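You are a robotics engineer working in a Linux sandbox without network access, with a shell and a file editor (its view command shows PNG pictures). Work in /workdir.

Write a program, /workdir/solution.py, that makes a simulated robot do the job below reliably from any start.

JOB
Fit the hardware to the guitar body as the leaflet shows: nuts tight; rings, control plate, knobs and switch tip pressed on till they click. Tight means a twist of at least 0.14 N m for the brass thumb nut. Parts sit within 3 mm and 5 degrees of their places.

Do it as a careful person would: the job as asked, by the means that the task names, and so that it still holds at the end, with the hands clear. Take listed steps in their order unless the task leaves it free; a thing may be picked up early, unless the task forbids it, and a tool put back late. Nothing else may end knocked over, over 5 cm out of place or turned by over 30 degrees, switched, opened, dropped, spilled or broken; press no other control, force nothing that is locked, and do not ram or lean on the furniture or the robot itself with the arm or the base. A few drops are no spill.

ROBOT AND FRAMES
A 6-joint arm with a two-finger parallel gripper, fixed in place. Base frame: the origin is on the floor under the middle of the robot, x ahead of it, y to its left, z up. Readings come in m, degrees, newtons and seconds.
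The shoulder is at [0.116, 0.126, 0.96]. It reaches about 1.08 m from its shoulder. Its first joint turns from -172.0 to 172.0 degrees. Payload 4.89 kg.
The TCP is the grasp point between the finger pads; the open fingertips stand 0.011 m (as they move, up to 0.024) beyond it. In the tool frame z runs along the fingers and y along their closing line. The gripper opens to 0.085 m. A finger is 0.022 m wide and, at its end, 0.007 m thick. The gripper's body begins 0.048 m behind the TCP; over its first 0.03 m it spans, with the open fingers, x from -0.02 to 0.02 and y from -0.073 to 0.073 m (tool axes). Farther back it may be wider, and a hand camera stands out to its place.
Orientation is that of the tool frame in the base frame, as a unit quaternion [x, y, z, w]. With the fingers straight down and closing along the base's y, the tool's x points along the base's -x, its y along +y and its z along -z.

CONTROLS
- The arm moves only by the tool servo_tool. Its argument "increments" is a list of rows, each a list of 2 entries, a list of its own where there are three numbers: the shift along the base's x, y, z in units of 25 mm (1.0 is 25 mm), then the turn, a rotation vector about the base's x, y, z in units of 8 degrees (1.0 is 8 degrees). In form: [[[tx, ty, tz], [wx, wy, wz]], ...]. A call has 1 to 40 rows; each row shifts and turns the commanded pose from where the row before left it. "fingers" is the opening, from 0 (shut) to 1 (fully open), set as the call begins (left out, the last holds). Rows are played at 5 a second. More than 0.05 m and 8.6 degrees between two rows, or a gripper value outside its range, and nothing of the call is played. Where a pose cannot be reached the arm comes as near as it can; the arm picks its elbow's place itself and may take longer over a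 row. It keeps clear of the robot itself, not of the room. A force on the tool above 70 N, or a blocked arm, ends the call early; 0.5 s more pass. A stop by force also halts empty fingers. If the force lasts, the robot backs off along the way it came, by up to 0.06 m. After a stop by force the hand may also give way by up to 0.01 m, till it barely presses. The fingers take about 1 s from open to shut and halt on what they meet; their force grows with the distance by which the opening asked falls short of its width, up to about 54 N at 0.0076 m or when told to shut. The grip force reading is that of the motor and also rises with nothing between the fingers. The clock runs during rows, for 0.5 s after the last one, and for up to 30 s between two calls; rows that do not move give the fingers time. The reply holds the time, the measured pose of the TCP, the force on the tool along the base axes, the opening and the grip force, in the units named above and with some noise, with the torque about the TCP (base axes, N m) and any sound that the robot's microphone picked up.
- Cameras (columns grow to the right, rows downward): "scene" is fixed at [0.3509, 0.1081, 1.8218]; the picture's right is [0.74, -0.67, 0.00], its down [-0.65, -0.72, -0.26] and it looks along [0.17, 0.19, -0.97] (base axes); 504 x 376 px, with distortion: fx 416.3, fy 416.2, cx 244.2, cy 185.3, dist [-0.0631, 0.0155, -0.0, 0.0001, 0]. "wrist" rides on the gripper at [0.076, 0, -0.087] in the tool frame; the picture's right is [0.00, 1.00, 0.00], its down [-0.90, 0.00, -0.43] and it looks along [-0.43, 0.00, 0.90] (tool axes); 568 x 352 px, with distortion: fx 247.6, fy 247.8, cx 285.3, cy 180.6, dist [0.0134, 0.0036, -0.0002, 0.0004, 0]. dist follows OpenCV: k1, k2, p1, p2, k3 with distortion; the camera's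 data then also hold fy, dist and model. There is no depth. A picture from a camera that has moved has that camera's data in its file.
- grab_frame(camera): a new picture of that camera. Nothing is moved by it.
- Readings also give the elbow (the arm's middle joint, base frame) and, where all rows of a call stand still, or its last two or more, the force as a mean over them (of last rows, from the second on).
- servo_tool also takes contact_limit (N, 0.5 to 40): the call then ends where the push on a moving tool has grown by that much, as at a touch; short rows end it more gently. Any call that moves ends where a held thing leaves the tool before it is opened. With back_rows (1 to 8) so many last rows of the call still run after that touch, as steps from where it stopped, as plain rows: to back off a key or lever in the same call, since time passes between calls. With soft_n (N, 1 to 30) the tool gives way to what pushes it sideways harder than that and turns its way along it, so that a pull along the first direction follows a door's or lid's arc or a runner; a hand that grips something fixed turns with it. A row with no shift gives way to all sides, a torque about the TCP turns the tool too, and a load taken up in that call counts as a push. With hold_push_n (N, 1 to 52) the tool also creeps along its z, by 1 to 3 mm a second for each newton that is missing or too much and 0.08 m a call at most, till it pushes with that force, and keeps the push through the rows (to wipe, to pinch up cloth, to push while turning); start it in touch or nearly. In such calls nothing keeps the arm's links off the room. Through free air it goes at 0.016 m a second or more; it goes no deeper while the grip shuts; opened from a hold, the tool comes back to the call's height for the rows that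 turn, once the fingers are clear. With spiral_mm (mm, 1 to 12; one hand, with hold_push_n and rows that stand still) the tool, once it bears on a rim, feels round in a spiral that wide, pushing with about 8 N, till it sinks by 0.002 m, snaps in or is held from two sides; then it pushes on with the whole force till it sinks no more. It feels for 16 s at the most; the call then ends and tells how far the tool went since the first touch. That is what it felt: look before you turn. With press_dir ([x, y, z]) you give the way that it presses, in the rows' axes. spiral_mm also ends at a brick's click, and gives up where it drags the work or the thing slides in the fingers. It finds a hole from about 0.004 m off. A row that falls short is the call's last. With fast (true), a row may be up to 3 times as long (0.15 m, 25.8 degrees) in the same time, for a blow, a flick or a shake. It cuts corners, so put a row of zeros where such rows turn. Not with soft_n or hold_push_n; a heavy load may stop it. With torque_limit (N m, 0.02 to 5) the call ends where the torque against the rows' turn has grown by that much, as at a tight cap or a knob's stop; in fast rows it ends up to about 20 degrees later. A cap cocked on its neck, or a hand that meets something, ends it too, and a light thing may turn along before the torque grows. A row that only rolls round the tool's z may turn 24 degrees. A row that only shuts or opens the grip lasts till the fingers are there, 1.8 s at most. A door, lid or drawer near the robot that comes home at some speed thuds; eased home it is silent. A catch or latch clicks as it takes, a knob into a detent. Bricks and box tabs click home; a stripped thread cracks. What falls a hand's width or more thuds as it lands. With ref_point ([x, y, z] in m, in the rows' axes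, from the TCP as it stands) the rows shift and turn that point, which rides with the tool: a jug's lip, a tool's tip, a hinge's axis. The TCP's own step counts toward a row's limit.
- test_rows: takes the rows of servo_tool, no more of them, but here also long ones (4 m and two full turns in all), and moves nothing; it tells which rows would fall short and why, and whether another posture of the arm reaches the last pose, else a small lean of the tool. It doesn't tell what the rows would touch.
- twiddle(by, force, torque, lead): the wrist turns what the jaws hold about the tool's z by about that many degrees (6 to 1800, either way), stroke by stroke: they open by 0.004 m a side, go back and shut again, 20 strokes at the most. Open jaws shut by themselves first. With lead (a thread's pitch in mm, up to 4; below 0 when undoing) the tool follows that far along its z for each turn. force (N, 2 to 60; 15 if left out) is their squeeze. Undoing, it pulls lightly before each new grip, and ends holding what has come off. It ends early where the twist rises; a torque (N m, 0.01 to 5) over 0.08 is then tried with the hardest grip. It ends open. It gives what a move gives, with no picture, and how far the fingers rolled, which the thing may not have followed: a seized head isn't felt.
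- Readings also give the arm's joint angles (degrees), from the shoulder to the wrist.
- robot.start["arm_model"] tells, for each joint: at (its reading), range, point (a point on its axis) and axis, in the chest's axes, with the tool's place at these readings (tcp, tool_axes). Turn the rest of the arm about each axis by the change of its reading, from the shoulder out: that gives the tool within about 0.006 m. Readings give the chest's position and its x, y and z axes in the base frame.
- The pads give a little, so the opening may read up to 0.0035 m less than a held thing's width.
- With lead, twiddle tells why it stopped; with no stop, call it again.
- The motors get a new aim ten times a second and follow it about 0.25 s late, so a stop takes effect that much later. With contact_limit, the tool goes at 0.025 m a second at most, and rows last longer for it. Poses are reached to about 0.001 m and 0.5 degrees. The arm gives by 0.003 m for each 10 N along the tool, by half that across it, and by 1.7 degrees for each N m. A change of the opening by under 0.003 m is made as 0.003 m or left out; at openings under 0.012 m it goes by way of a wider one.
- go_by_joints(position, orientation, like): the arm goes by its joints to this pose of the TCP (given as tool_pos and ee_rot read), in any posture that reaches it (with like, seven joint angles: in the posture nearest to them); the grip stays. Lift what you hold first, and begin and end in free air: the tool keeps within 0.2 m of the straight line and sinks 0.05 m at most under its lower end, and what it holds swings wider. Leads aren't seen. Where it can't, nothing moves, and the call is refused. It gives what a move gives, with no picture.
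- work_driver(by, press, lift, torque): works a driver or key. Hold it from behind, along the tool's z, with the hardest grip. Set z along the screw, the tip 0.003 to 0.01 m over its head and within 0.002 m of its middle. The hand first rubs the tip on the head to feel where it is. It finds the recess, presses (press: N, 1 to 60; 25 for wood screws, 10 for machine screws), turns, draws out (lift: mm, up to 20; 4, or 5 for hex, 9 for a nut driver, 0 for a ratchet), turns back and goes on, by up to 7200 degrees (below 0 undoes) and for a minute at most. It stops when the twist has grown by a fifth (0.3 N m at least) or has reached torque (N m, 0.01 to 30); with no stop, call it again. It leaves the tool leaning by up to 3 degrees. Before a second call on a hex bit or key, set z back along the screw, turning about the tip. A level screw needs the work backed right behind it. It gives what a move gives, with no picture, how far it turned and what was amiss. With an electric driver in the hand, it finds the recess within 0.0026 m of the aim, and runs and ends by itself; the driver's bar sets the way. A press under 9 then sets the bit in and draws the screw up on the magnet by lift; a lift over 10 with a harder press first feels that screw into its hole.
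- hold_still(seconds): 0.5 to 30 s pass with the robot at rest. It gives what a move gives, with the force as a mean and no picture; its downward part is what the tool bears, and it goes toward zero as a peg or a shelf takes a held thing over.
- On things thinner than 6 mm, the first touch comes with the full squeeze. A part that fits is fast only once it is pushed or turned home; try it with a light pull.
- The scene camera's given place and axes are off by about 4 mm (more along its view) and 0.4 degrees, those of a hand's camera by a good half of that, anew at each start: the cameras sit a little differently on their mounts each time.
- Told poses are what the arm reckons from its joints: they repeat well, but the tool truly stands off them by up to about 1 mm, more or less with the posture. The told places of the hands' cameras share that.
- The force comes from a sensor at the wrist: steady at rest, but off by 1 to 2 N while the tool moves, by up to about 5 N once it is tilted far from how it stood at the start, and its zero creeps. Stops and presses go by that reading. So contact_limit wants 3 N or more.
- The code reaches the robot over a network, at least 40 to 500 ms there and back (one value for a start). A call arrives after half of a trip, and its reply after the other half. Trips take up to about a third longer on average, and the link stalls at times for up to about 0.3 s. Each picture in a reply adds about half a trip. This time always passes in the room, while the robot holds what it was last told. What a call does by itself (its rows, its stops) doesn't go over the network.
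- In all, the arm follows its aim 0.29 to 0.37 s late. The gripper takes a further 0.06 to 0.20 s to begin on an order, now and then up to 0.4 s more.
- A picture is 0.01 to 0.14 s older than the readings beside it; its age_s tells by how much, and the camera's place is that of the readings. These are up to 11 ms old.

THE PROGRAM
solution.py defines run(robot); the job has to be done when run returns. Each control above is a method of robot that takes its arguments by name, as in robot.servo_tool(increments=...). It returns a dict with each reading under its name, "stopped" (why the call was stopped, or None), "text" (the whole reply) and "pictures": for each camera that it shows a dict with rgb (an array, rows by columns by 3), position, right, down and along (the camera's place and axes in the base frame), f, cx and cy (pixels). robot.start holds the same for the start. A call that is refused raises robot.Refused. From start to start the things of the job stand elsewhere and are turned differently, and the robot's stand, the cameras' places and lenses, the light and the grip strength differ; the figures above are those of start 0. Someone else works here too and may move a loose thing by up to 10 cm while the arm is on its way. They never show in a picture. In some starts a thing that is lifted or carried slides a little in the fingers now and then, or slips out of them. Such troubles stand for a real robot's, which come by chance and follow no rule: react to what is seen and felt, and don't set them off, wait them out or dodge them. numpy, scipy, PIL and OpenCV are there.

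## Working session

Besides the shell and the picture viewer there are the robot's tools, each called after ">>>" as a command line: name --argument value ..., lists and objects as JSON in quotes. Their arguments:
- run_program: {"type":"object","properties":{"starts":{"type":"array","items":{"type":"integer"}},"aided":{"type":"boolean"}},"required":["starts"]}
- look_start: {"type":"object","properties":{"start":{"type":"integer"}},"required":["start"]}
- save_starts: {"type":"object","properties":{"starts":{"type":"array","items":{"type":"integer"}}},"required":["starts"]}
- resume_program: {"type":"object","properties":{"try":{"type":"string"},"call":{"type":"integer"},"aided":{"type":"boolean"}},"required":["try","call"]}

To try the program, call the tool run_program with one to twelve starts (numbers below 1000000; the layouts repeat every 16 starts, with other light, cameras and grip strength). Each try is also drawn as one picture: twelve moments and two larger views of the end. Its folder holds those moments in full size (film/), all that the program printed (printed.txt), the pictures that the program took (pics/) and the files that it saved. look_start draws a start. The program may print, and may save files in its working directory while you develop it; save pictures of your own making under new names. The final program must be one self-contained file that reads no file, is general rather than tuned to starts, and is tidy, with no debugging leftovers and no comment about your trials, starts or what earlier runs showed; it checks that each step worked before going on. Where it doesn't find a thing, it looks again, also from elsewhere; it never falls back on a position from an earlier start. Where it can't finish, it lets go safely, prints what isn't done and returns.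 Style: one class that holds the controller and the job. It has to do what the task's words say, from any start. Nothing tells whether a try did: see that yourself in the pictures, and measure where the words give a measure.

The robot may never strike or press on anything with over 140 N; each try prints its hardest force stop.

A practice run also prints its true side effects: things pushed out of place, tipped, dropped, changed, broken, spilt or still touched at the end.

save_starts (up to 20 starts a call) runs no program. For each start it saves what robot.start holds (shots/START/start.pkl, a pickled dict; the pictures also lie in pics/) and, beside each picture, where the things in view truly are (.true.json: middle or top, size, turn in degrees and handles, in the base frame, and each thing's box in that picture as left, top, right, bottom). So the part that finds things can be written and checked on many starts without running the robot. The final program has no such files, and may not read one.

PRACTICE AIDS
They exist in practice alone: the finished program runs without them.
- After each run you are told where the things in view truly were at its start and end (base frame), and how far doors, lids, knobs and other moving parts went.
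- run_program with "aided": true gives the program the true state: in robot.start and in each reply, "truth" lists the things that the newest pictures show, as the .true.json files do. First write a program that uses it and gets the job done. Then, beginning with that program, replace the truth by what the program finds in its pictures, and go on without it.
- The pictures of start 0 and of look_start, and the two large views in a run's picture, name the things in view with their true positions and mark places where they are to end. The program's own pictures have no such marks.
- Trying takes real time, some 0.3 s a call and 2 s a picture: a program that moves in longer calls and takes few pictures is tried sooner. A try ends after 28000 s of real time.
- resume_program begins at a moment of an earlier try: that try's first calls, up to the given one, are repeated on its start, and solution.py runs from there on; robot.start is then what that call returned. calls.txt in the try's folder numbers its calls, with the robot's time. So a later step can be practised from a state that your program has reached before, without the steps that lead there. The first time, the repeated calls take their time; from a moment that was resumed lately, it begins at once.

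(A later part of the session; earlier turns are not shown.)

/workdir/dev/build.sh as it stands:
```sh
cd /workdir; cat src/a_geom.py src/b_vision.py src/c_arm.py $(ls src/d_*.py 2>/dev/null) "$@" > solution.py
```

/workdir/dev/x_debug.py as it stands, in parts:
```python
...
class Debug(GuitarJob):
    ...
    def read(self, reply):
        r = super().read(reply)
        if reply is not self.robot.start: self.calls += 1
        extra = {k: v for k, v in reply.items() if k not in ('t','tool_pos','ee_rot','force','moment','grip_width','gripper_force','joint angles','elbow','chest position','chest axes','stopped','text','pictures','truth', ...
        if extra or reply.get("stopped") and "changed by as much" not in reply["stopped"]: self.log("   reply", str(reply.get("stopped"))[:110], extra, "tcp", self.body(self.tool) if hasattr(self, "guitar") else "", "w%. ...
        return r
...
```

```bash
cd /workdir && cat src/d_find.py src/d_grasp.py
```

```text
    # ---- finding the guitar, the leaflet and the mats

    def spot_guitar(self, view, middle, half, cell):
        """The likeliest (score, pose) of the guitar in one view, within a square of the table."""
        maps = chart([view], shift(*middle[:2], self.table + GUITAR_HEIGHT), (half, half), cell)
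        if view.table is None:
            points = apply(maps.frame, maps.points[::2, ::2].reshape(-1, 3))
            tones = tone(sample(view.image, project(view, points[in_sight(view, points, [])])))
            wood = tones[tones[:, 1] > np.median(tones[:, 1])]
            view.table = np.median(wood[wood[:, 2] > np.median(wood[:, 2])], 0)
        others = [(self.held.shape, self.tool @ inverse(self.grasp))] if self.held else []
        trials = [fit(GUITAR, T, [view], (10, 10, 0.1, 0.01, 0.01, 5), (5, 4, 3, 2, 1.5), others)
                  for T in search(maps, GUITAR, np.eye(4), {0.0: 1.0}, range(0, 360, 4), 3)]
        return max([(score(GUITAR, T, [view], others), T) for T in trials] + [(0.0, None)], key=lambda trial: trial[0])

    def overlook(self, point):
        """A picture of the table around a point, from high above."""
        return self.aim(np.r_[point[:2], self.table + 0.06], 0.38, -Z)

    def find_guitar(self):
        """Find the guitar in the scene, or else by sweeping the table with the hand's camera."""
        self.go(self.raised(self.tool, self.table + 0.3))
        _, guess = self.spot_guitar(make_view(self.robot.start["pictures"]["scene"]), 0.6 * X, 0.7, 6 * MM)
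        for point in ([] if guess is None else [guess[:3, 3]]) + list(0.65 * heading(np.array([0, 35, -35, 70, -70]))):
            for _ in range(2):
                value, guess = self.spot_guitar(self.overlook(point), point, 0.4, 4 * MM)
                if value > 0.3:
                    self.guitar = guess
                    self.stand_leaflet(guess @ shift(0, 0.16, -GUITAR_HEIGHT) @ LEAFLET_LEAN)
                    return
                if value < 0.12:
                    break
                point = guess[:3, 3]
        raise RuntimeError("the guitar body was not found")

    def calibrate(self):
        """Fit the guitar and the camera's true place on the hand together, from all round."""
        views = [self.aim(self.on_guitar(x, y), span, self.slanted(bearing, slant)) for x, y, span, bearing, slant in (
            (-0.02, -0.01, 0.27, 90, 18), (-0.085, -0.03, 0.18, -40, 18), (-0.04, -0.03, 0.19, 30, 42),
            (0.02, -0.01, 0.19, 140, 38), (-0.04, -0.03, 0.18, 220, 18))]
        self.guitar = fit(GUITAR, self.guitar, views, (10, 10, 8, 0.3, 0.3, 3), (8, 6, 4, 3, 2, 1.5, 1.2, 1.2),
                          mount=self.mount)
        self.table = self.guitar[2, 3] - GUITAR_HEIGHT
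        grid = np.array(list(product(np.arange(-0.5, 0.5, 0.01), np.arange(-0.18, 0.17, 0.01), [-GUITAR_HEIGHT])))
        bare = (GUITAR.outline(grid) > 0.02) & ((abs(abs(grid[:, 0]) - MAT_OFFSET) > 0.11) | (abs(grid[:, 1]) > 0.16))
        points = apply(self.guitar, grid[bare])
        self.tone = np.median(np.vstack([
            tone(sample(view.image, project(view, points)))[in_sight(view, points, [(GUITAR, self.guitar)])]
            for view in views]), 0)
        for view in views:
            view.table = self.tone
        if score(GUITAR, self.guitar, views) < 0.45:
            raise RuntimeError("the guitar body does not fit its pictures")
        return views

    def stand_leaflet(self, T):
        self.leaflet = [(LEAFLET, T), (LEAFLET_FOOT, T @ inverse(LEAFLET_LEAN))]

    def find_fixture(self, shape, rest, views, x, y, cell):
        """Find a mat or the leaflet near its usual place beside the guitar."""
        things = [(GUITAR, self.guitar)]
        maps = chart(views, self.guitar @ shift(x, y, -GUITAR_HEIGHT), (0.33, 0.33), cell, things)
        near = np.float32(length(maps.points) < 0.15)
        trials = [fit(shape, T, views, (5, 5, 0.1, 0.03, 0.03, 2), (4, 3, 2, 1.5), things)
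                  for T in search(maps, shape, rest, {0.0: near}, range(-44, 45, 2), 3)]
        if not trials:
            raise RuntimeError("the leaflet or a mat was not found")
        return max(trials, key=lambda T: score(shape, T, views, things))

    def survey(self):
        """Map the table: the guitar, the leaflet, the two mats and every part that shows."""
        self.find_guitar()
        views = self.calibrate()
        sides = {x: [self.aim(self.on_guitar(x, y, -0.03), 0.25, -Z) for y in (-0.12, 0, 0.12)]
                 for x in (-MAT_OFFSET, MAT_OFFSET)}
        self.stand_leaflet(self.find_fixture(LEAFLET, LEAFLET_LEAN, sum(sides.values(), views), 0, 0.2, 6 * MM))
        self.mats = [(MAT, self.find_fixture(MAT, np.eye(4), sides[x], x, 0, 3 * MM)) for x in sides]
        for x, parts in zip(sides, (self.parts[4:], self.parts[:4])):
            self.spot(parts, sides[x], self.on_guitar(1.1 * x, 0.03), (0.2, 0.27))
            for part in parts:
                if part.pose is None:
                    part.seen = self.on_guitar(1.2 * x, 0.08)
        for part in self.parts:
            if part.pose is None:
                self.hunt(part, 0)
        return True

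    # ---- finding the parts

    def settle(self, shape, guess, views, floor=None):
        """The (score, pose) of a part near a guess: level on a floor of this height, or else propped up."""
        centre = apply(guess, shape.centre)
        things = [(other, T) for other, T in self.things()
                  if distance(other, apply(inverse(T), centre[None]))[0] < shape.radius + 0.04]
        if floor is None:
            T = fit(shape, guess, views, (4, 4, 3, 10, 10, 6), (5, 4, 3, 2, 1.5, 1.2), things)
        else:
            T = levelled(shape, guess)
            T[2, 3] += self.table + floor - apply(T, shape.skin)[:, 2].min()
            T = fit(shape, T, views, (4, 4, 0.15, 0.05, 0.05, 6), (4, 3, 2, 1.5, 1.2), things)
        points, k = apply(T, shape.skin), np.argmax(shape.ups @ T[2, :3])
        amiss, doubt = abs(self.gaps(points, things).min()), shape.doubts[k]
        if floor is None:
            amiss = max(amiss, self.gaps(points, things, -1.0).min())
            doubt += 0.04 + 0.005 * max(angle(shape.ups[k], T[2, :3]) - 45, 0) + 0.1 * is_level(shape, T)
        return score(shape, T, views, things) - doubt - 60 * max(amiss - 1.5 * MM, 0), T

    def lie(self, shape, guess, views):
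        """The best (score, pose) of a part near a guess, on any floor or with one end up on an edge."""
        level, centre = levelled(shape, guess), apply(guess, shape.centre)
        points = apply(level, shape.skin)
        lowest = points[:, 2].min() - self.table
        trials = [self.settle(shape, guess, views, floor) for floor in FLOORS if abs(floor - lowest) < 0.015]
        for side in heading(np.arange(4) * 90 + yaw_of(level @ turn(Z, 90 * (abs(level[2, 0]) > 0.7)))):
            slope = np.degrees(np.arctan2(MAT_HEIGHT, 0.8 * np.ptp(points @ side)))
            T = turn(np.cross(side, Z), min(slope, 25), centre) @ level
            T[2, 3] += self.table + GUITAR_HEIGHT * (lowest > 0.03) - apply(T, shape.skin)[:, 2].min()
            if self.gaps(apply(T, shape.skin), self.things(), -1.0).min() < 5 * MM:
                trials.append(self.settle(shape, T, views))
        return best_of(trials)

    def polish(self, shape, trial, views):
        """Try a part's other ways round, and shifts and tilts of it, for as long as one of them fits better."""
        for _ in range(3):
            value, T = trial
            points, centre = apply(T, shape.skin), apply(T, shape.centre)
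            top, lowest = np.r_[centre[:2], points[:, 2].max()], points[:, 2].min() - self.table
            floor = min(FLOORS, key=lambda height: abs(height - lowest)) if is_level(shape, T) else None
            guesses = [T @ turn(axis, 180, shape.centre) for axis in (X, Y, Z)[:1 if shape.is_round else 3]]
            guesses += [T @ shift(y=y * MM) for y in (-10, 10) if not shape.is_round]
            trials = [self.settle(shape, guess, views, floor) for guess in guesses]
            trials += [self.settle(shape, turn(axis, 8, top) @ T, views) for axis in heading(np.arange(6) * 60)]
            if floor is None:
                trials += [self.settle(shape, shift(*step) @ T, views) for step in 3 * MM * heading(np.arange(3) * 120)]
                trials += [self.settle(shape, T, views, floor) for floor in FLOORS if abs(floor - lowest) < 8 * MM]
            if best_of(trials)[0] < value + 0.015:
                break
            trial = best_of(trials)
        return trial

    def candidates(self, shape, maps, views, count):
        """The (score, pose) of places on a chart where a part may lie, the best first."""
        grid, floors, found = apply(maps.frame, maps.points[::2, ::2]), {}, []
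        for height in FLOORS:
            above, under = (self.gaps(grid + (height + z) * Z, self.things()) for z in (7 * MM, 0))
            floors[height] = cv2.resize(np.float32((above > 2 * MM) & (under < 7 * MM)), maps.points.shape[1::-1])
        for up in shape.rests:
            if sum(value > 0.45 for value, _ in found) >= count:
                break
            is_even = abs(up[2]) > 0.99
            spins = np.arange(0, 180 if is_even and len(shape.spins) == 2 else 360, min(15, 0.17 / shape.radius))
            guesses = search(maps, shape, resting(shape, up), floors, [0] if shape.is_round and is_even else spins, 2 + count)
            trials = [self.settle(shape, T, views, apply(T, shape.skin)[:, 2].min() - self.table) for T in guesses]
            found += [self.lie(shape, T, views) for _, T in ranked(trials)[:1 + count]]
        return ranked(found)

    def chart_around(self, views, middle, half, cell):
        """A chart of a rectangle of the table that is square to the guitar."""
        frame = pose(self.guitar[:3, :3], [*middle[:2], self.table])
        return chart(views, frame, half, cell, self.leaflet[:1] + [(GUITAR, self.guitar)])

    def spot(self, parts, views, middle, half, least=0.15):
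        """Look for these parts within a rectangle of the table; the clearest finds are taken first."""
        maps = self.chart_around(views, middle, half, 1.5 * MM)
        names = [part.name for part in parts]
        finds = [(value, T, name) for name in dict.fromkeys(names)
                 for value, T in self.candidates(SHAPES[name], maps, views, names.count(name))]
        for value, T, name in ranked(finds):
            centre = apply(T, SHAPES[name].centre)
            for part in [part for part in parts if part.name == name and part.pose is None][:1]:
                is_new = value > 0.4 or all(length(centre - place) > 0.012 for place in part.mistaken)
                if value > least and is_new and self.gaps(centre[None], self.things())[0] > 2 * MM:
                    part.pose, part.seen = T, centre

    def hunt(self, part, round_number):
        """Look for a missing part: around where it was last seen, then all over the table."""
        places = [self.on_guitar(x, y) for x in (-0.36, -0.12, 0.12, 0.36) for y in (-0.11, 0.1)]
        places = [part.seen, *sorted(places, key=lambda place: length(place - part.seen))]
        for place in places + [self.on_guitar(x, y) for x in (-0.55, 0.55) for y in (-0.08, 0.12) if round_number]:
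            point = np.r_[place[:2], self.table + 0.045]
            point -= self.guitar[:3, 1] * max(0.0, apply(inverse(self.guitar), point)[1] - 0.14)
            views = [self.aim(point, 0.21, self.slanted(bearing + 60 * round_number, 20)) for bearing in (30, 150)]
            self.spot([part], views, place, (0.17, 0.17), least=0.2)
            if part.pose is not None:
                return

    def look_closely(self, part, bearing):
        """Find a part again near where it is thought to lie: (score, pose, views). Of one on its side both ends are seen."""
        shape, guess, centre = part.shape, part.pose, apply(part.pose, part.shape.centre)
        rays = [self.slanted(bearing, 15), self.slanted(bearing + 70, 40)]
        if abs(guess[2, 2]) < 0.85:
            rays = [unit(unit(guess[:3, 2] * [1, 1, 0]) * side - Z) for side in (-1, 1)] + rays[:1]
        views = [self.aim(centre, 0.165, ray, but=part) for ray in rays]
        part.pose = None
        maps = self.chart_around(views, centre, (shape.radius + 0.03,) * 2, MM)
        trials = [self.polish(shape, trial, views) for trial in self.candidates(shape, maps, views, 1)[:2]]
        value, T = self.lie(shape, guess, views)
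        return *best_of([*trials, (value + (0.1 if part.staged else 0.0), T)]), views

    def locate(self, part):
        """Find a loose part exactly; returns the views that show it."""
        hunts, doubted = 0, None
        for round_number in range(8):
            if part.pose is None and hunts < 3:
                self.hunt(part, hunts)
                hunts += 1
            if part.pose is None:
                continue
            guess, centre = part.pose, apply(part.pose, part.shape.centre)
            value, T, views = self.look_closely(part, 60 + 50 * round_number)
            if value < 0.17:
                part.staged = False
                part.mistaken += [centre] * (round_number > 0)
                continue
            part.pose, part.seen = T, apply(T, part.shape.centre)
            as_thought = length(part.seen - centre) < 0.02 and abs(T[:3, 2] @ guess[:3, 2]) > 0.8
            if as_thought and (value > 0.35 or doubted is not None and length(part.seen - doubted) < 2.5 * MM):
                return views
            doubted = part.seen
        raise RuntimeError(f"the {part.name} was not found")

    # ---- planning a grasp

    def plan(self, part, targets, costs, sunk=0.0, steepest=90):
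        """The cheapest way to take a part and bring it to one of the target poses, or None.

        All targets have the same side up, and lie `sunk` below the surface around them.
        A hand that leans by more than `steepest` degrees at the target is a last resort.
        """
        shape, others = part.shape, self.things(but=part)
        if part.name not in self.grasps:
            self.grasps[part.name] = grasp_table(shape)
        grasps = self.grasps[part.name]

        def burden(T, depth):
            up, slopes = T[2, :3], T[2, :3] @ grasps.poses[:, :3, :3]
            clear = (grasps.poses[:, :3, 3] @ up + finger_reach(grasps.widths) * slopes[:, 2] - 0.012 * abs(slopes[:, 0])
                     - (grasps.widths / 2 + 8 * MM) * abs(slopes[:, 1]) - (shape.skin @ up).min() - depth)
            tilt = angle(slopes, -Z)
            return np.where((tilt < 78) & (clear > 0.7 * MM), 0.3 * tilt, np.inf), 3 * MM / np.maximum(clear, MM)

        start = part.pose
        if shape.is_round:
            start = start @ turn(Z, np.degrees(np.arctan2(start[2, 1], start[2, 0])))
        starts = np.array([start @ turn(Z, spin) for spin in (shape.spins if shape.is_round else (0,))])
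        skews = np.array([0] if shape.is_round else [0, -8, 8, -16, 16])
        taking, putting = np.array([burden(T, 0.0) for T in starts]).min(0), burden(targets[0], sunk)
        steep, shallow = angle(grasps.poses[:, :3, 2], -targets[0, 2, :3]) > steepest, grasps.depths < 2.2 * MM
        own = grasps.costs + taking[1] + putting[1] + 30 * steep
        bounds, best = own + taking[0] + putting[0] + costs.min(), Record(cost=np.inf)
        while bounds.min() < best.cost - 1:
            k = np.argmin(bounds)
            G, width = grasps.poses[k], grasps.widths[k]
            leans = np.array([turn(X, skew, (finger_reach(width) - 4 * MM) * Z) for skew in skews])
            takes = (starts[:, None] @ G @ leans).reshape(-1, 4, 4)
            for spare, risk in ((12 * MM, 0), (6 * MM, 6)):
                take, first, room = self.easiest(takes, np.tile(1.5 * abs(skews), len(starts)) + risk,
                                                 width + spare, others + [(shape, part.pose)])
                if first is not None:
                    break
            if first is not None:
                put, second, room = self.easiest(targets @ G, costs, width + 6 * MM, others)
                if own[k] + take + put < best.cost:
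                    best = Record(cost=own[k] + take + put, grasp=G, width=width, opening=width + spare,
                                  take=takes[first], target=targets[second], shallow=shallow[k], steep=steep[k])
            near = length(grasps.poses[:, :3, 3] - G[:3, 3]) < (-room + 0.1 * MM if room <= 0 else 0.02)
            bounds[near & (grasps.families == grasps.families[k])] = np.inf
        return best if best.cost < np.inf else None

    def free_places(self, part, rest):
        """Poses with their costs in which a part can be set down in the clear, for a better grasp."""
        cell, radius = 4 * MM, length(apply(rest, part.shape.skin)[:, :2]).max() + 4 * MM
        x, y = np.meshgrid(np.arange(-0.44, 0.44, cell), np.arange(-0.17, 0.14, cell))
        things, poses, costs = self.things(but=part), [], []
        for height in FLOORS:
            local = np.stack([x, y, 0 * x + height - GUITAR_HEIGHT], -1)
            points = apply(self.guitar, local)
            clear = self.gaps(points + 5 * MM * Z, things) > 4 * MM
            firm = clear & (self.gaps(points, things) < MM)
            firm &= distance(GUITAR.cavities, local.reshape(-1, 3)).reshape(x.shape) > cell
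            firm, clear = (cv2.distanceTransform(np.pad(np.uint8(mask), 1), cv2.DIST_L2, 5)[1:-1, 1:-1] * cell
                           for mask in (firm, clear))
            points = points[(firm > radius) & (clear > radius + 0.016)]
            reach = length(points[:, :2] - self.arm.base[:2])
            cost = (20 * length(points - part.pose[:3, 3]) + 300 * np.maximum(abs(reach - 0.65) - 0.15, 0)
                    + 5 * (height == GUITAR_HEIGHT))
            for _ in range(10 if height == GUITAR_HEIGHT else 3):
                if np.isfinite(cost).any():
                    k = np.argmin(cost)
                    for T in (shift(*points[k]) @ turn(Z, spin) @ rest for spin in ANY_TURN):
                        poses.append(T)
                        costs.append(cost[k] + 12 * (1 + unit(points[k] - self.arm.base)[:2] @ T[:2, 2]))
                    cost[length(points - points[k]) < 0.04] = np.inf
        return np.array(poses), np.array(costs)

    def plan_regrasp(self, part):
        """A way to set a part down nearer and more upright than it lies, or None."""
        shape = part.shape
        ups = (Z, X) if shape.is_round else (Z, Y, -Y, X, -X)
        for steps in range(regrasps(shape, part.pose[2, :3]) + 1):
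            plans = []
            for up in (up for up in ups if regrasps(shape, up) == steps):
                targets, costs = self.free_places(part, resting(shape, up))
                plans.append(self.plan(part, targets, costs) if len(targets) else None)
            if any(plans):
                return min(filter(None, plans), key=lambda plan: plan.cost)
        return None

    # ---- taking and setting down

    def pick(self, part, plan, views):
        """Take a part as planned, after a last look at it."""
        shape, take = part.shape, plan.take
        self.travel(self.raised(take, take[2, 3] + 0.035), plan.opening)
        view, others = self.look(), self.things(but=part)
        T = fit(shape, part.pose, [view], (1.5, 1.5, 0.1, 0.05, 0.05, 2), (3, 2, 1.5, 1.2), others)
        if edge_match(shape, T, [view], others) < 0.4 * edge_match(shape, part.pose, views, others):
            raise RuntimeError(f"the {part.name} is no longer where it was")
        offset = apply(T, shape.centre) - apply(part.pose, shape.centre)
        take = (shift(*offset) if shape.is_round else T @ inverse(part.pose)) @ take
        part.pose = T
        if not self.lower(shift(z=2 * MM) @ take, 5 * MM, 8):
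            self.snags.append(take)
            raise RuntimeError(f"the fingers met something beside the {part.name}")
        if plan.shallow:
            self.home_in(shift(z=MM) @ take)
            self.tare = self.force
            self.lower(shift(z=-2 * MM) @ take, 0.5 * MM, 4)
            self.ease()
        else:
            self.home_in(take, 0.5 * MM)
        self.set_fingers(0.0)
        if not -4 * MM < self.opening - plan.width < 2 * MM:
            self.snags.append(take)
            raise RuntimeError(f"the fingers did not close on the {part.name}")
        off = inverse(take) @ self.tool
        self.grasp = plan.grasp @ shift(off[0, 3], 0, off[2, 3]) @ turn(Y, rotation_between(np.eye(4), off)[1])
        self.held, self.width = part, self.opening
        self.go(self.raised(self.tool, self.tool[2, 3] + 0.02), step=8 * MM)

    def look_at_load(self):
        """Take a picture and correct how the held part sits in the fingers; returns the view.

        One picture can't tell a shift across the fingers from a slide down them, so a large shift counts as a slide.
        """
        view, shape, side = self.look(), self.held.shape, self.tool[:3, 1]
        start, pads = self.tool @ inverse(self.grasp), apply(self.tool, (finger_reach(self.width) - 4 * MM) * Z)
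        down = unit(side * side[2] - Z)
        axes, trials = np.stack([np.cross(side, down), side, down], 1), []
        for slide, swing in ((0, 0), (2.5, 0), (5, 0), (8, 0), (0, -8), (0, 8), (0, -18), (0, 18)):
            guess = shift(*down * slide * MM) @ turn(side, swing, pads) @ start
            freedom = (0.2, 0.7, 2, 0.3, 0.7, 0.3) if slide else (0.8, 0.7, 0.3, 0.3, 3 if swing else 0.7, 0.3)
            T = fit(shape, guess, [view], freedom, (4, 3, 2, 1.5, 1.2), axes=axes)
            across = (apply(T, shape.centre) - apply(guess, shape.centre)) @ axes[:, 0]
            trust = np.exp(-(across / (3.2 * MM)) ** 2) * (0.75 if swing else 0.82 if slide else 1.0)
            trials.append((edge_match(shape, T, [view]) * trust, T))
        self.grasp = inverse(best_of(trials)[1]) @ self.tool
        return view

    def release(self):
        """Let go of the held part where it is, and lift the hand clear."""
        part, self.held = self.held, None
        part.pose = self.tool @ inverse(self.grasp)
        part.seen = apply(part.pose, part.shape.centre)
        self.set_fingers(self.width + 6 * MM)
        self.go(self.raised(self.tool, self.tool[2, 3] + 0.035), step=0.01)

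    def set_down(self, target):
        """Put the held part down on a free place."""
        self.travel(shift(z=0.02) @ target @ self.grasp)
        self.look_at_load()
        self.go(shift(z=6 * MM) @ target @ self.grasp, step=0.01)
        self.tare = self.force
        self.lower(shift(z=-4 * MM) @ target @ self.grasp, MM, 3)
        self.ease()
        self.held.staged = True
        self.release()
```

```bash
cd /workdir && cat src/d_job.py dev/x_debug.py
```

```text
    # ---- fitting the parts

    def shift_guitar(self, T):
        """Take the guitar, with what is fitted to it, to lie at T."""
        for slot in self.slots:
            if slot.part:
                slot.part.pose = T @ inverse(self.guitar) @ slot.part.pose
        self.guitar = T

    def place_of(self, slot, height):
        """The pose of a part at a height over its place; the controls follow the plate as it was fitted."""
        T = self.guitar @ shift(z=height) @ slot.pose
        plate = self.slots[PLATE]
        if plate.done and slot.name in ("switch tip", "knob"):
            point = apply(plate.part.pose @ inverse(self.guitar @ shift(z=plate.seat) @ plate.pose), T[:3, 3])
            T[:2, 3] = point[:2]
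        return T

    def sight_guitar(self, view):
        """Correct the guitar's place, and that of the plate on it, from a view near by."""
        load = [(self.held.shape, self.tool @ inverse(self.grasp))] if self.held else []
        others = load + [thing for thing in self.things() if thing[0] is not GUITAR]
        T = fit(GUITAR, self.guitar, [view], (2, 2, 0.1, 0.02, 0.02, 0.7), (4, 3, 2, 1.5, 1.2), others)
        if score(GUITAR, T, [view], others) < 0.25:
            point = self.guitar[:3, 3]
            value, T = self.spot_guitar(self.overlook(point), point, 0.35, 4 * MM)
            if value < 0.2:
                raise RuntimeError("the guitar body is no longer in sight")
            self.shift_guitar(T)
            return False
        self.shift_guitar(T)
        if self.slots[PLATE].done:
            plate = self.slots[PLATE].part
            plate.pose = fit(plate.shape, plate.pose, [view], (0.7, 0.7, 0.1, 0.02, 0.02, 0.5), (2, 1.5, 1.2),
                             load + self.things(but=plate))
        return True

    def insert(self, slot, spin):
        """Bring the held part over its place, line it up and lower it in."""
        def tool_at(height):
            return self.place_of(slot, height) @ spin @ self.grasp

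        for _ in range(3):
            self.travel(tool_at(max(slot.entry + 0.011, 0.026)))
            if self.sight_guitar(self.look_at_load()):
                break
        self.sounds = ""
        for _ in range(3):
            self.go(tool_at(slot.entry + 5 * MM), step=0.015)
            if not self.sight_guitar(self.look_at_load()):
                raise RuntimeError("the guitar body has moved")
            if self.room(tool_at(slot.rest + 3 * MM)[None], self.width + 4 * MM, self.things())[0] < -MM:
                raise RuntimeError(f"the {slot.name} has shifted too far in the fingers")
            self.home_in(tool_at(slot.entry + 2 * MM))
            if self.feed(tool_at(slot.rest), max(1.5 * MM, 0.5 * (slot.entry - slot.rest))):
                slot.part = self.held
                return self.release()
            self.go(shift(z=tool_at(slot.entry + 5 * MM)[2, 3] - self.tool[2, 3]) @ self.tool, step=5 * MM)
        raise RuntimeError(f"the {slot.name} does not go in")

    def feed(self, goal, within):
        """Lower the held part, feeling round if it lands on a rim; tells whether it came near enough to the goal."""
        self.play([self.STILL] * 3)
        self.tare = self.force
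        self.lower(shift(z=goal[2, 3] - 2 * MM - self.tool[2, 3]) @ self.tool, MM, 6)
        if self.tool[2, 3] - goal[2, 3] > 1.5 * MM:
            self.play([self.STILL] * 5, hold_push_n=12, spiral_mm=2, press_dir=[0, 0, -1])
        self.ease()
        off = self.tool[:3, 3] - goal[:3, 3]
        return off[2] < within and length(off[:2]) < 4.5 * MM

    def measure(self, slot, views, lowest, highest):
        """Whether the views show a slot's part in its place, between these heights; if so its pose is corrected."""
        part, others = slot.part, self.things(but=slot.part)
        height = np.clip(apply(inverse(self.guitar), part.pose[:3, 3])[2], lowest, highest)
        place = self.place_of(slot, height)
        T = fit(part.shape, place, views, (1.5, 1.5, 2, 1.5, 1.5, 2), (4, 3, 2, 1.5, 1.2), others)
        off = inverse(place) @ T
        skew = 0.0 if part.shape.is_round else yaw_of(off)
        if (score(part.shape, T, views, others) < 0.2 or length(off[:2, 3]) > 2.5 * MM or abs(skew) > 4
                or angle(off[:3, 2], Z) > 5 or not lowest - 2 * MM < height + off[2, 3] < highest + 2 * MM):
            return False
        part.pose = place @ shift(*off[:3, 3]) @ turn(Z, skew)
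        return True

    def inspect(self, slot, lowest, highest):
        """Look whether a slot's part lies in its place, between these heights; in doubt from two more sides."""
        centre = apply(self.place_of(slot, lowest), slot.part.shape.centre) + 6 * MM * Z
        for bearings, slant in (((45, 135), 35), ((0, 180), 20)):
            views = [self.aim(centre, 0.165, self.slanted(bearing, slant), but=slot.part) for bearing in bearings]
            if self.sight_guitar(views[-1]) and self.measure(slot, views, lowest, highest):
                return True
        return False

    def from_above(self, slot, height, opening):
        """Bring the fingertips, pointing straight down, to 8 mm over a height on a slot's part."""
        part = slot.part
        grip = shift(z=height + finger_reach(opening)) @ turn(Y, 180) @ turn(Z, 90)
        poses = np.array([part.pose @ turn(Z, spin) @ grip for spin in (ANY_TURN if part.shape.is_round else HALF_TURNS)])
        rolls = abs(self.posture(poses).roll - self.posture(self.tool).roll)
        _, k, _ = self.easiest(poses, 0.02 * rolls, opening, self.things(but=part))
        if k is None:
            raise RuntimeError(f"no room for the hand over the {slot.name}")
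        self.travel(shift(z=part.shape.high[2] - height + 8 * MM) @ poses[k], opening)
        self.home_in(shift(z=part.shape.high[2] - height + 4 * MM) @ poses[k])
        self.set_fingers(opening)
        self.tare = self.force
        return poses[k]

    def press(self, slot):
        """Press a part home with the fingertips, harder and harder till it clicks."""
        touch = self.from_above(slot, *slot.press)
        home = touch[2, 3] + self.place_of(slot, slot.seat)[2, 3] - slot.part.pose[2, 3]
        self.lower(shift(z=home - 2 * MM - self.tool[2, 3]) @ self.tool, 2 * MM, 5)
        for force in (25, 40, 52):
            if "snap" not in self.sounds:
                self.play([self.STILL] * 10, hold_push_n=force)
                self.play([self.STILL] * 2)
        depth = self.tool[2, 3] - home
        self.ease()
        self.go(self.raised(self.tool, self.tool[2, 3] + 0.03), step=0.01)
        if "snap" not in self.sounds and depth > 0.5 * MM:
            raise RuntimeError(f"the {slot.name} did not click home")

    def tighten(self, slot):
        """Screw a nut down till it is tight."""
        opening = 2 * slot.part.shape.high[0] + 8 * MM
        grip = self.from_above(slot, 3.5 * MM, opening)
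        if not self.lower(grip, 2 * MM, 6):
            raise RuntimeError("the fingers met something beside the nut")
        self.home_in(grip)
        for _ in range(5):
            stop = self.read(self.robot.twiddle(by=1800, force=15, torque=self.NUT_TORQUE, lead=1.0))["stopped"]
            if stop:
                break
        self.set_fingers(opening)
        self.go(self.raised(self.tool, self.tool[2, 3] + 0.03), step=0.01)
        if "torque asked for" not in str(stop):
            raise RuntimeError("the nut did not come tight")
        if not self.inspect(slot, slot.seat, slot.seat):
            raise RuntimeError("the nut is not down on the tailpiece")

    def bring(self, slot):
        """One go at getting a part into its slot; it may only be set down for a better grasp."""
        loose = [p for p in self.parts if p.name == slot.name and all(p is not s.part for s in self.slots)]
        part = min(loose, key=lambda p: -1.0 if p.pose is None else length(p.pose[:2, 3] - self.arm.base[:2]) - p.staged)
        views = self.locate(part)
        place = self.place_of(slot, slot.rest)
        targets = np.array([place @ turn(Z, spin) for spin in part.shape.spins])
        plan = direct = self.plan(part, targets, np.zeros(len(targets)), -slot.rest, 27 if part.shape.is_round else 40)
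        if direct is None or (direct.steep or direct.shallow) and not (part.staged and part.pose[2, 2] > 0.9):
            plan = self.plan_regrasp(part) or direct
        if plan is None:
            raise RuntimeError(f"no way to grasp the {part.name}")
        self.pick(part, plan, views)
        part.staged = False
        if plan is direct:
            self.insert(slot, inverse(place) @ plan.target)
        else:
            self.set_down(plan.target)

    def fill(self, slot):
        """One go at a slot, from wherever it has got to; tells whether it is done."""
        if not slot.part:
            self.bring(slot)
        if not slot.part:
            return False
        if not self.inspect(slot, slot.seat, max(slot.rest, (slot.rest + slot.entry) / 2 * (slot.press is not None))):
            slot.part = None
            raise RuntimeError(f"the {slot.name} is not in its place")
        if slot.press is not None:
            self.press(slot)
        elif slot.name == "nut":
            self.tighten(slot)
        slot.part.pose[2, 3] = self.place_of(slot, slot.seat)[2, 3]
        slot.done = True
        return True

    def review(self):
        """Look the finished work over; a part that does not show in its place counts as not done."""
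        views = [self.aim(self.on_guitar(x, y, 0.01), 0.19, self.slanted(bearing, 30))
                 for x, y in ((0.02, 0), (-0.08, -0.04)) for bearing in (45, 135)]
        self.sight_guitar(views[-1])
        for slot in self.slots:
            slot.done = self.measure(slot, views, slot.seat, slot.seat) or self.inspect(slot, slot.seat, slot.seat)
        return True

    # ---- the job

    def recover(self):
        """After a step that failed: empty the hand safely and lift it clear."""
        part = self.held
        if self.has_lost_load():
            part.pose, part.seen, part.staged, self.held = None, self.tool[:3, 3], False, None
        if not self.held:
            self.set_fingers(self.opening + 8 * MM)
            return self.go(self.raised(self.tool, self.tool[2, 3] + 0.03), step=0.01)
        self.go(self.raised(self.tool, self.tool[2, 3] + 0.02), step=8 * MM)
        part.pose = self.tool @ inverse(self.grasp)
        for up in sorted((Z, X, -X, Y, -Y, -Z), key=lambda up: -up @ (part.pose[2, :3] + 0.8 * Z)):
            targets, costs = self.free_places(part, resting(part.shape, up))
            k = self.easiest(targets @ self.grasp, costs, self.width + 6 * MM, self.things())[1] if len(costs) else None
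            if k is not None:
                return self.set_down(targets[k])
        self.lower(shift(z=self.table - self.tool[2, 3]) @ self.tool, 4 * MM, 4)
        self.release()

    def attempt(self, step, *arguments):
        """Run a step; returns what it tells, or None after trouble."""
        try:
            return bool(step(*arguments))
        except (RuntimeError, self.robot.Refused) as trouble:
            print(f"Trouble: {trouble}")
            return None

    def persist(self, goes, step, *arguments):
        """Repeat a step till it tells that it is done, making the hand safe after any trouble."""
        for _ in range(goes):
            outcome = self.attempt(step, *arguments)
            if outcome:
                return True
            if outcome is None and all(self.attempt(self.recover) is None for _ in range(3)):
                break
        return False

    def do(self):
        """Fit the parts in their order, stopping at one that can't be fitted, and end with the hand clear."""
        if self.persist(2, self.survey) and all(self.persist(14, self.fill, slot) for slot in self.slots):
            self.persist(2, self.review)
        self.attempt(self.go, self.raised(self.tool, self.table + 0.25))
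        missing = [slot.name for slot in self.slots if not slot.done]
        print(f"Not done: {', '.join(missing)}" if missing else "All the hardware is fitted.")


def run(robot):
    GuitarJob(robot).do()


# ================= development only =================
import time, pickle, traceback
def _r(v, k=1): return np.round(np.asarray(v, float), k).tolist()
def _rel(A, B):
    D = inverse(A) @ B
    return _r(np.r_[D[:3, 3] * 1000, Rotation.from_matrix(D[:3, :3]).as_rotvec(degrees=True)])
_LOG = open("log.txt", "w")
_SCORES = []; _EDGES = []
_score = score; _edge = edge_match
def score(shape, T, views, others=()):
    v = _score(shape, T, views, others); _SCORES.append(v); return v
def edge_match(shape, T, views, others=()):
    v = _edge(shape, T, views, others); _EDGES.append(v); return v
_RAW = [None]; _make_view = make_view
def make_view(p):
    _RAW[0] = np.ascontiguousarray(p["rgb"]); return _make_view(p)
class Debug(GuitarJob):
    calls = 0; views = []; npic = 0
    def log(self, *a, loud=False):
        print("[%d t%.0f]" % (self.calls, self.reply["t"]), *a, file=_LOG, flush=True)
        if loud: print("[%d]" % self.calls, *a)
    def body(self, T): return _r(apply(inverse(self.guitar), T[:3, 3]) * 1000) if self.guitar is not None else _r(T[:3, 3], 3)
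    def read(self, reply):
        r = super().read(reply)
        if reply is not self.robot.start: self.calls += 1
        extra = {k: v for k, v in reply.items() if k not in ('t','tool_pos','ee_rot','force','moment','grip_width','gripper_force','joint angles','elbow','chest position','chest axes','stopped','text','pictures','truth','mean force','stops so far','arm_model',"joints allow a turn about the tool's z of") and not k.startswith('stopped in')}
        if extra or reply.get("stopped") and "changed by as much" not in reply["stopped"]: self.log("   reply", str(reply.get("stopped"))[:110], extra, "tcp", self.body(self.tool) if hasattr(self, "guitar") else "", "w%.1f" % (self.opening * 1e3), "F", _r(self.force))
        return r
    def look(self):
        v = super().look(); self.calls += 1
        self.views.append(dict(call=self.calls, jpg=cv2.imencode(".jpg", _RAW[0], [cv2.IMWRITE_JPEG_QUALITY, 97, cv2.IMWRITE_JPEG_SAMPLING_FACTOR, cv2.IMWRITE_JPEG_SAMPLING_FACTOR_444])[1], cam=(v.told, v.focal, v.middle, v.lens), why=[f.name for f in traceback.extract_stack()[-5:-1]], pose=v.pose, tool=self.tool, opening=self.opening, tone=self.tone, things=self.named(), held=self.held and (self.held.name, self.tool @ inverse(self.grasp))))
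        return v
    def named(self):
        return [(p.name, p.pose) for p in self.parts if p.pose is not None and p is not self.held] + [("guitar", self.guitar)] + [("mat", T) for _, T in self.mats] + [("leaflet", T) for _, T in self.leaflet[:1]]
    def where(self, p): return None if p.pose is None else "%s %s t%d" % (p.name[:6], _r(apply(p.pose, p.shape.centre), 3), angle(p.pose[:3, 2], Z))
    def calibrate(self):
        v = super().calibrate(); self.log("calibrated", _r(self.guitar[:3, 3], 4), "%.1f" % yaw_of(self.guitar), "score %.2f" % _SCORES[-1], "mount", _rel(np.eye(4), self.mount.pose)); return v
    def survey(self):
        super().survey(); self.log("survey missing", [p.name for p in self.parts if p.pose is None]); return True
    def look_closely(self, part, bearing):
        v, T, views = super().look_closely(part, bearing)
        self.log("   close", part.name, "%.2f" % v, None if T is None else "%s t%d" % (_r(apply(T, part.shape.centre), 3), angle(T[:3, 2], Z)), len(views)); return v, T, views
    def candidates(self, shape, maps, views, count):
        c = super().candidates(shape, maps, views, count)
        if maps.cell > 0.0012: self.log("   cand", [n for n in SHAPES if SHAPES[n] is shape][0], ["%.2f %s t%d" % (v, _r(apply(T, shape.centre), 3), angle(T[:3, 2], Z)) for v, T in c[:count + 1]]); return c
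    def hunt(self, part, n):
        self.log("HUNT", part.name, n, loud=True); super().hunt(part, n)
    def pick(self, part, plan, views):
        self.log("pick", self.where(part), "c%.0f w%.0f+%.0f tilt %.0f/%.0f" % (plan.cost, plan.width * 1e3, (plan.opening - plan.width) * 1e3, angle(plan.take[:3, 2], -Z), angle((plan.target @ plan.grasp)[:3, 2], -Z)), "tip", _r(apply(plan.grasp, finger_reach(plan.width) * Z) * 1e3), "shallow" * int(plan.shallow))
        P, n = part.pose, len(_EDGES)
        try: super().pick(part, plan, views)
        finally: self.log("   picked w%.1f" % (self.opening * 1e3), "edges", _r(_EDGES[n:], 2), "moved", _rel(P, part.pose)[:3], "off", _rel(plan.grasp, self.grasp) if self.held else "")
    def look_at_load(self):
        G, n = self.grasp, len(_EDGES); v = super().look_at_load()
        c = self.held.shape.centre
        self.log("   inhand", _r((apply(inverse(self.grasp), c) - apply(inverse(G), c)) * 1e3), _rel(np.eye(4), inverse(self.grasp) @ G)[3:], _r(_EDGES[n:], 2), "w%.1f" % (self.opening * 1e3)); return v
    def sight_guitar(self, view):
        g, n = self.guitar, len(_SCORES); ok = super().sight_guitar(view)
        self.log("   guitar", _rel(g, self.guitar), _r(_SCORES[n:], 2), loud=not ok); return ok
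    def off(self):
        return _rel(self.guitar @ self.slot.pose, self.tool @ inverse(self.grasp))[:5] if self.held else self.body(self.tool)
    def lower(self, goal, step, limit):
        a = self.off(); ok = super().lower(goal, step, limit)
        self.log("   lower", a, "->", self.off(), "free" if ok else "touch", "F", _r(self.force - self.tare)); return ok
    def play(self, rows, **o):
        ok = super().play(rows, **o)
        if "hold_push_n" in o: self.log("   push", o, self.off(), "F", _r(self.force - self.tare))
        return ok
    def set_down(self, target):
        self.log("set_down", self.body(target), _r(target[2, :3], 0)); super().set_down(target)
    def insert(self, slot, spin):
        self.log("insert", slot.name); super().insert(slot, spin)
    def measure(self, slot, views, lo, hi):
        ok = super().measure(slot, views, lo, hi)
        self.log("inspect", slot.name, ok, "%.2f" % _SCORES[-1], _rel(self.place_of(slot, 0), self.last_fit), loud=not ok); return ok
    def fill(self, slot):
        self.slot = slot; self.log("==== fill", slot.name); t0 = time.process_time()
        try: r = super().fill(slot)
        except RuntimeError as e: self.log("TROUBLE", e); raise
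        self.log("done" if slot.done else "staged", self.sounds, "cpu %.0f" % (time.process_time() - t0)); return r
_fit = fit
def fit(*a, **k):
    Debug.last_fit = T = _fit(*a, **k); return T
def run(robot):
    job = Debug(robot)
    try: job.do()
    except Exception:
        job.log("\n".join(l[:150] for l in traceback.format_exc().splitlines() if "~~" not in l and "^^" not in l)[-700:], loud=True)
    finally:
        pickle.dump(job.views, open("views.pkl", "wb")); job.log("end t%.0f cpu %.0f" % (job.reply["t"], time.process_time()), loud=True)
```

>>> run_program --starts '[0,1]'

```text
start 0: the program ran to its end; ended at 90 s after 33 calls; force stops 0; side effects: none; picture: runs/016_start0/film.png
truly, at the start (base frame, m): guitar body middle [0.547, 0.335, 0.773], turned -37.0 degrees; maple pickup middle [0.674, 0.068, 0.762], turned 53.0 degrees; walnut pickup middle [0.885, 0.126, 0.762], turned -12.0 degrees; bridge middle [0.341, 0.653, 0.756], turned 85.0 degrees; tailpiece middle [0.383, 0.604, 0.755], turned -42.0 degrees; pickup ring middle [0.709, 0.118, 0.753], turned -129.0 degrees; pickup ring middle [0.784, 0.031, 0.753], turned 135.0 degrees; brass thumb nut middle [0.42, 0.534, 0.755], turned -129.0 degrees; brass thumb nut middle [0.422, 0.681, 0.746], turned 112.0 degrees; control plate middle [0.293, 0.527, 0.764], turned -25.0 degrees; wooden knob middle [0.417, 0.589, 0.757], turned 48.0 degrees; wooden knob middle [0.304, 0.415, 0.757], turned 32.0 degrees; switch tip middle [0.242, 0.444, 0.746], turned -76.0 degrees; pickup board middle [0.777, 0.095, 0.744], turned -42.0 degrees
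truly, at the end (base frame, m): guitar body middle [0.547, 0.335, 0.773], turned -37.0 degrees; maple pickup middle [0.674, 0.068, 0.762], turned 53.0 degrees; walnut pickup middle [0.885, 0.126, 0.762], turned -12.0 degrees; bridge middle [0.341, 0.653, 0.756], turned 85.0 degrees; tailpiece middle [0.383, 0.604, 0.755], turned -42.0 degrees; pickup ring middle [0.709, 0.118, 0.753], turned -129.0 degrees; pickup ring middle [0.784, 0.031, 0.753], turned 135.0 degrees; brass thumb nut middle [0.42, 0.534, 0.755], turned -129.0 degrees; brass thumb nut middle [0.422, 0.681, 0.746], turned 112.0 degrees; control plate middle [0.293, 0.527, 0.764], turned -25.0 degrees; wooden knob middle [0.417, 0.589, 0.757], turned 48.0 degrees; wooden knob middle [0.304, 0.415, 0.757], turned 32.0 degrees; switch tip middle [0.242, 0.444, 0.746], turned -76.0 degrees; pickup board middle [0.777, 0.095, 0.744], turned -42.0 degrees; yellow plug middle [1.087, 0.216, 0.751], turned 45.0 degrees; yellow patch lead middle [1.026, 0.305, 0.748]
[25] HUNT nut 0
[33] ile "solution.py", line 1558, in attempt
    return bool(step(*arguments))
  File "solution.py", line 1663, in fill
    try: r = super().fill(slot)
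  File "solution.py", line 1512, in fill
    self.bring(slot)
  File "solution.py", line 1494, in bring
    views = self.locate(part)
  File "solution.py", line 1179, in locate
    value, T, views = self.look_closely(part, 60 + 50 * round_number)
  File "solution.py", line 1626, in look_closely
    v, T, views = super().look_closely(part, bearing)
  File "solution.py", line 1165, in look_closely
    trials = [self.polish(shape, trial, views) for trial in self.candidates(shape, maps, views, 1)[:2]]
TypeError: 'NoneType' object is not subscriptable
[33] end t90 cpu 31

start 1: the program ran to its end; ended at 92 s after 31 calls; force stops 0; side effects: none; picture: runs/016_start1/film.png
truly, at the start (base frame, m): guitar body middle [0.588, 0.497, 0.773], turned -48.0 degrees; maple pickup middle [0.856, 0.356, 0.762], turned 40.0 degrees; walnut pickup middle [0.924, 0.28, 0.761], turned 178.0 degrees; bridge middle [0.37, 0.827, 0.754], turned 41.0 degrees; tailpiece middle [0.439, 0.764, 0.755], turned -52.0 degrees; pickup ring middle [0.742, 0.279, 0.753], turned -46.0 degrees; pickup ring middle [0.823, 0.221, 0.753], turned 65.0 degrees; brass thumb nut middle [0.452, 0.709, 0.755], turned -52.0 degrees; brass thumb nut middle [0.416, 0.847, 0.755], turned -177.0 degrees; control plate middle [0.384, 0.656, 0.764], turned 123.0 degrees; wooden knob middle [0.22, 0.697, 0.748], turned 4.0 degrees; wooden knob middle [0.319, 0.655, 0.757], turned 27.0 degrees; switch tip middle [0.281, 0.789, 0.746], turned -63.0 degrees
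truly, at the end (base frame, m): guitar body middle [0.588, 0.497, 0.773], turned -48.0 degrees; maple pickup middle [0.856, 0.356, 0.762], turned 40.0 degrees; walnut pickup middle [0.924, 0.28, 0.761], turned 178.0 degrees; bridge middle [0.37, 0.827, 0.754], turned 41.0 degrees; tailpiece middle [0.439, 0.764, 0.755], turned -52.0 degrees; pickup ring middle [0.742, 0.279, 0.753], turned -46.0 degrees; pickup ring middle [0.823, 0.221, 0.753], turned 65.0 degrees; brass thumb nut middle [0.452, 0.709, 0.755], turned -52.0 degrees; brass thumb nut middle [0.416, 0.847, 0.755], turned -177.0 degrees; control plate middle [0.384, 0.656, 0.764], turned 123.0 degrees; wooden knob middle [0.22, 0.697, 0.748], turned 4.0 degrees; wooden knob middle [0.319, 0.655, 0.757], turned 27.0 degrees; switch tip middle [0.281, 0.789, 0.746], turned -63.0 degrees; pickup board middle [0.809, 0.289, 0.744], turned -46.0 degrees; yellow plug middle [1.122, 0.393, 0.751], turned 45.0 degrees; yellow patch lead middle [1.061, 0.481, 0.748]
[31] ile "solution.py", line 1558, in attempt
    return bool(step(*arguments))
  File "solution.py", line 1663, in fill
    try: r = super().fill(slot)
  File "solution.py", line 1512, in fill
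    self.bring(slot)
  File "solution.py", line 1494, in bring
    views = self.locate(part)
  File "solution.py", line 1179, in locate
    value, T, views = self.look_closely(part, 60 + 50 * round_number)
  File "solution.py", line 1626, in look_closely
    v, T, views = super().look_closely(part, bearing)
  File "solution.py", line 1165, in look_closely
    trials = [self.polish(shape, trial, views) for trial in self.candidates(shape, maps, views, 1)[:2]]
TypeError: 'NoneType' object is not subscriptable
[31] end t92 cpu 39
```

```bash
cd /workdir && python - <<'E'
p='dev/x_debug.py'
s=open(p).read()
s=s.replace("for v, T in c[:count + 1]]); return c","for v, T in c[:count + 1]])\n        return c")
open(p,'w').write(s)
E
bash dev/build.sh dev/x_debug.py && python -c "import solution" && cat runs/016_start0/log.txt runs/016_start1/log.txt | grep -v "^ " | cut -c1-220
```

```text
[13 t26] calibrated [0.5486, 0.3361, 0.7798] -37.5 score 0.52 mount [0.3, -3.1, 1.2, 0.1, -0.3, 0.3]
[25 t42]    cand tailpiece ['0.30 [0.393, 0.627, 0.801] t89', '0.27 [0.377, 0.609, 0.758] t89']
[25 t42]    cand bridge ['0.81 [0.342, 0.653, 0.756] t0', '0.45 [0.352, 0.652, 0.756] t0']
[25 t42]    cand nut ['0.73 [0.423, 0.681, 0.746] t0', '0.62 [0.422, 0.531, 0.746] t0', '0.13 [0.305, 0.416, 0.755] t0']
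[25 t42]    cand control plate ['0.78 [0.294, 0.528, 0.764] t0', '0.32 [0.273, 0.537, 0.764] t0']
[25 t42]    cand switch tip ['0.64 [0.242, 0.445, 0.746] t89', '0.19 [0.366, 0.649, 0.755] t90']
[25 t42]    cand knob ['0.82 [0.417, 0.589, 0.757] t0', '0.71 [0.304, 0.415, 0.757] t0', '0.15 [0.399, 0.68, 0.757] t0']
[25 t42]    cand walnut pickup ['0.53 [0.885, 0.127, 0.762] t0', '0.22 [0.675, 0.069, 0.761] t0']
[25 t42]    cand maple pickup ['0.46 [0.675, 0.069, 0.761] t0', '0.14 [0.668, 0.059, 0.762] t0']
[25 t42]    cand ring ['0.81 [0.711, 0.119, 0.753] t0', '0.66 [0.785, 0.032, 0.753] t0', '0.18 [0.684, 0.086, 0.753] t0']
[25 t42] HUNT nut 0
[29 t80]    cand nut ['0.61 [0.42, 0.534, 0.755] t0', '0.57 [0.427, 0.53, 0.746] t0']
[29 t80] survey missing []
[29 t80] ==== fill walnut pickup
[33 t90] ile "solution.py", line 1558, in attempt
TypeError: 'NoneType' object is not subscriptable
[33 t90] end t90 cpu 31
[13 t30] calibrated [0.5894, 0.4976, 0.7795] -47.8 score 0.57 mount [2.1, -0.8, -2.4, 0.1, -0.1, -0.2]
[25 t48]    cand tailpiece ['0.66 [0.439, 0.764, 0.755] t0', '0.13 [0.511, 0.986, 0.746] t0']
[25 t48]    cand bridge ['0.32 [0.377, 0.82, 0.755] t8', '0.23 [0.384, 0.812, 0.757] t8']
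[25 t48]    cand nut ['0.71 [0.453, 0.709, 0.755] t0', '0.68 [0.417, 0.847, 0.755] t0', '0.15 [0.222, 0.697, 0.746] t0']
[25 t48]    cand control plate ['0.69 [0.384, 0.655, 0.764] t0', '0.29 [0.371, 0.675, 0.764] t0']
[25 t48]    cand switch tip ['0.40 [0.282, 0.789, 0.746] t90', '0.15 [0.285, 0.786, 0.749] t0']
[25 t48]    cand knob ['0.72 [0.32, 0.655, 0.757] t0', '0.64 [0.221, 0.697, 0.748] t0', '0.10 [0.358, 0.812, 0.757] t0']
[25 t48]    cand walnut pickup ['0.24 [0.856, 0.356, 0.761] t0', '0.22 [0.927, 0.277, 0.767] t90']
[25 t48]    cand maple pickup ['0.53 [0.856, 0.356, 0.761] t0', '0.16 [0.864, 0.363, 0.761] t0']
[25 t48]    cand ring ['1.00 [0.742, 0.28, 0.753] t0', '0.91 [0.823, 0.221, 0.753] t0', '0.19 [0.784, 0.239, 0.753] t0']
[25 t48] survey missing []
[25 t48] ==== fill walnut pickup
[31 t92] ile "solution.py", line 1558, in attempt
TypeError: 'NoneType' object is not subscriptable
[31 t92] end t92 cpu 39
```

>>> run_program --starts '[0,1]'

```text
start 0: the program ran to its end; ended at 1311 s after 552 calls; force stops 0; side effects: none; picture: runs/017_start0/film.png
truly, at the start (base frame, m): guitar body middle [0.547, 0.335, 0.773], turned -37.0 degrees; maple pickup middle [0.674, 0.068, 0.762], turned 53.0 degrees; walnut pickup middle [0.885, 0.126, 0.762], turned -12.0 degrees; bridge middle [0.341, 0.653, 0.756], turned 85.0 degrees; tailpiece middle [0.383, 0.604, 0.755], turned -42.0 degrees; pickup ring middle [0.709, 0.118, 0.753], turned -129.0 degrees; pickup ring middle [0.784, 0.031, 0.753], turned 135.0 degrees; brass thumb nut middle [0.42, 0.534, 0.755], turned -129.0 degrees; brass thumb nut middle [0.422, 0.681, 0.746], turned 112.0 degrees; control plate middle [0.293, 0.527, 0.764], turned -25.0 degrees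; wooden knob middle [0.417, 0.589, 0.757], turned 48.0 degrees; wooden knob middle [0.304, 0.415, 0.757], turned 32.0 degrees; switch tip middle [0.242, 0.444, 0.746], turned -76.0 degrees; pickup board middle [0.777, 0.095, 0.744], turned -42.0 degrees
truly, at the end (base frame, m): guitar body middle [0.547, 0.335, 0.773], turned -37.0 degrees; maple pickup middle [0.599, 0.296, 0.781], turned -37.0 degrees; walnut pickup middle [0.54, 0.342, 0.781], turned -37.0 degrees; bridge middle [0.499, 0.373, 0.791], turned 142.0 degrees; tailpiece middle [0.46, 0.402, 0.788], turned -38.0 degrees; pickup ring middle [0.54, 0.342, 0.785], turned -37.0 degrees; pickup ring middle [0.599, 0.297, 0.785], turned 143.0 degrees; brass thumb nut middle [0.435, 0.37, 0.8], turned -152.0 degrees; brass thumb nut middle [0.485, 0.435, 0.8], turned 87.0 degrees; control plate middle [0.437, 0.299, 0.784], turned -38.0 degrees; wooden knob middle [0.437, 0.299, 0.793], turned 33.0 degrees; wooden knob middle [0.408, 0.321, 0.793], turned -1.0 degrees; switch tip middle [0.466, 0.278, 0.794], turned 111.0 degrees; hardware board middle [0.338, 0.554, 0.744], turned -42.0 degrees; guitar leaflet middle [0.78, 0.538, 0.873], turned -45.0 degrees
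[25] HUNT nut 0
All the hardware is fitted.
[552] end t1311 cpu 94

start 1: the program ran to its end; ended at 1371 s after 536 calls; force stops 0; side effects: none; picture: runs/017_start1/film.png
truly, at the start (base frame, m): guitar body middle [0.588, 0.497, 0.773], turned -48.0 degrees; maple pickup middle [0.856, 0.356, 0.762], turned 40.0 degrees; walnut pickup middle [0.924, 0.28, 0.761], turned 178.0 degrees; bridge middle [0.37, 0.827, 0.754], turned 41.0 degrees; tailpiece middle [0.439, 0.764, 0.755], turned -52.0 degrees; pickup ring middle [0.742, 0.279, 0.753], turned -46.0 degrees; pickup ring middle [0.823, 0.221, 0.753], turned 65.0 degrees; brass thumb nut middle [0.452, 0.709, 0.755], turned -52.0 degrees; brass thumb nut middle [0.416, 0.847, 0.755], turned -177.0 degrees; control plate middle [0.384, 0.656, 0.764], turned 123.0 degrees; wooden knob middle [0.22, 0.697, 0.748], turned 4.0 degrees; wooden knob middle [0.319, 0.655, 0.757], turned 27.0 degrees; switch tip middle [0.281, 0.789, 0.746], turned -63.0 degrees
truly, at the end (base frame, m): guitar body middle [0.586, 0.496, 0.773], turned -47.0 degrees; maple pickup middle [0.631, 0.45, 0.781], turned -47.0 degrees; walnut pickup middle [0.581, 0.504, 0.781], turned 133.0 degrees; bridge middle [0.546, 0.542, 0.791], turned 133.0 degrees; tailpiece middle [0.513, 0.577, 0.788], turned -47.0 degrees; pickup ring middle [0.581, 0.504, 0.785], turned -47.0 degrees; pickup ring middle [0.631, 0.45, 0.785], turned 133.0 degrees; brass thumb nut middle [0.482, 0.549, 0.8], turned -69.0 degrees; brass thumb nut middle [0.542, 0.605, 0.8], turned 151.0 degrees; control plate middle [0.472, 0.479, 0.784], turned -47.0 degrees; wooden knob middle [0.472, 0.479, 0.793], turned -1.0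 degrees; wooden knob middle [0.448, 0.505, 0.793], turned 20.0 degrees; switch tip middle [0.497, 0.453, 0.794], turned 178.0 degrees; hardware board middle [0.385, 0.723, 0.744], turned -52.0 degrees; guitar leaflet middle [0.815, 0.73, 0.873], turned -41.0 degrees
All the hardware is fitted.
[536] end t1371 cpu 94
```

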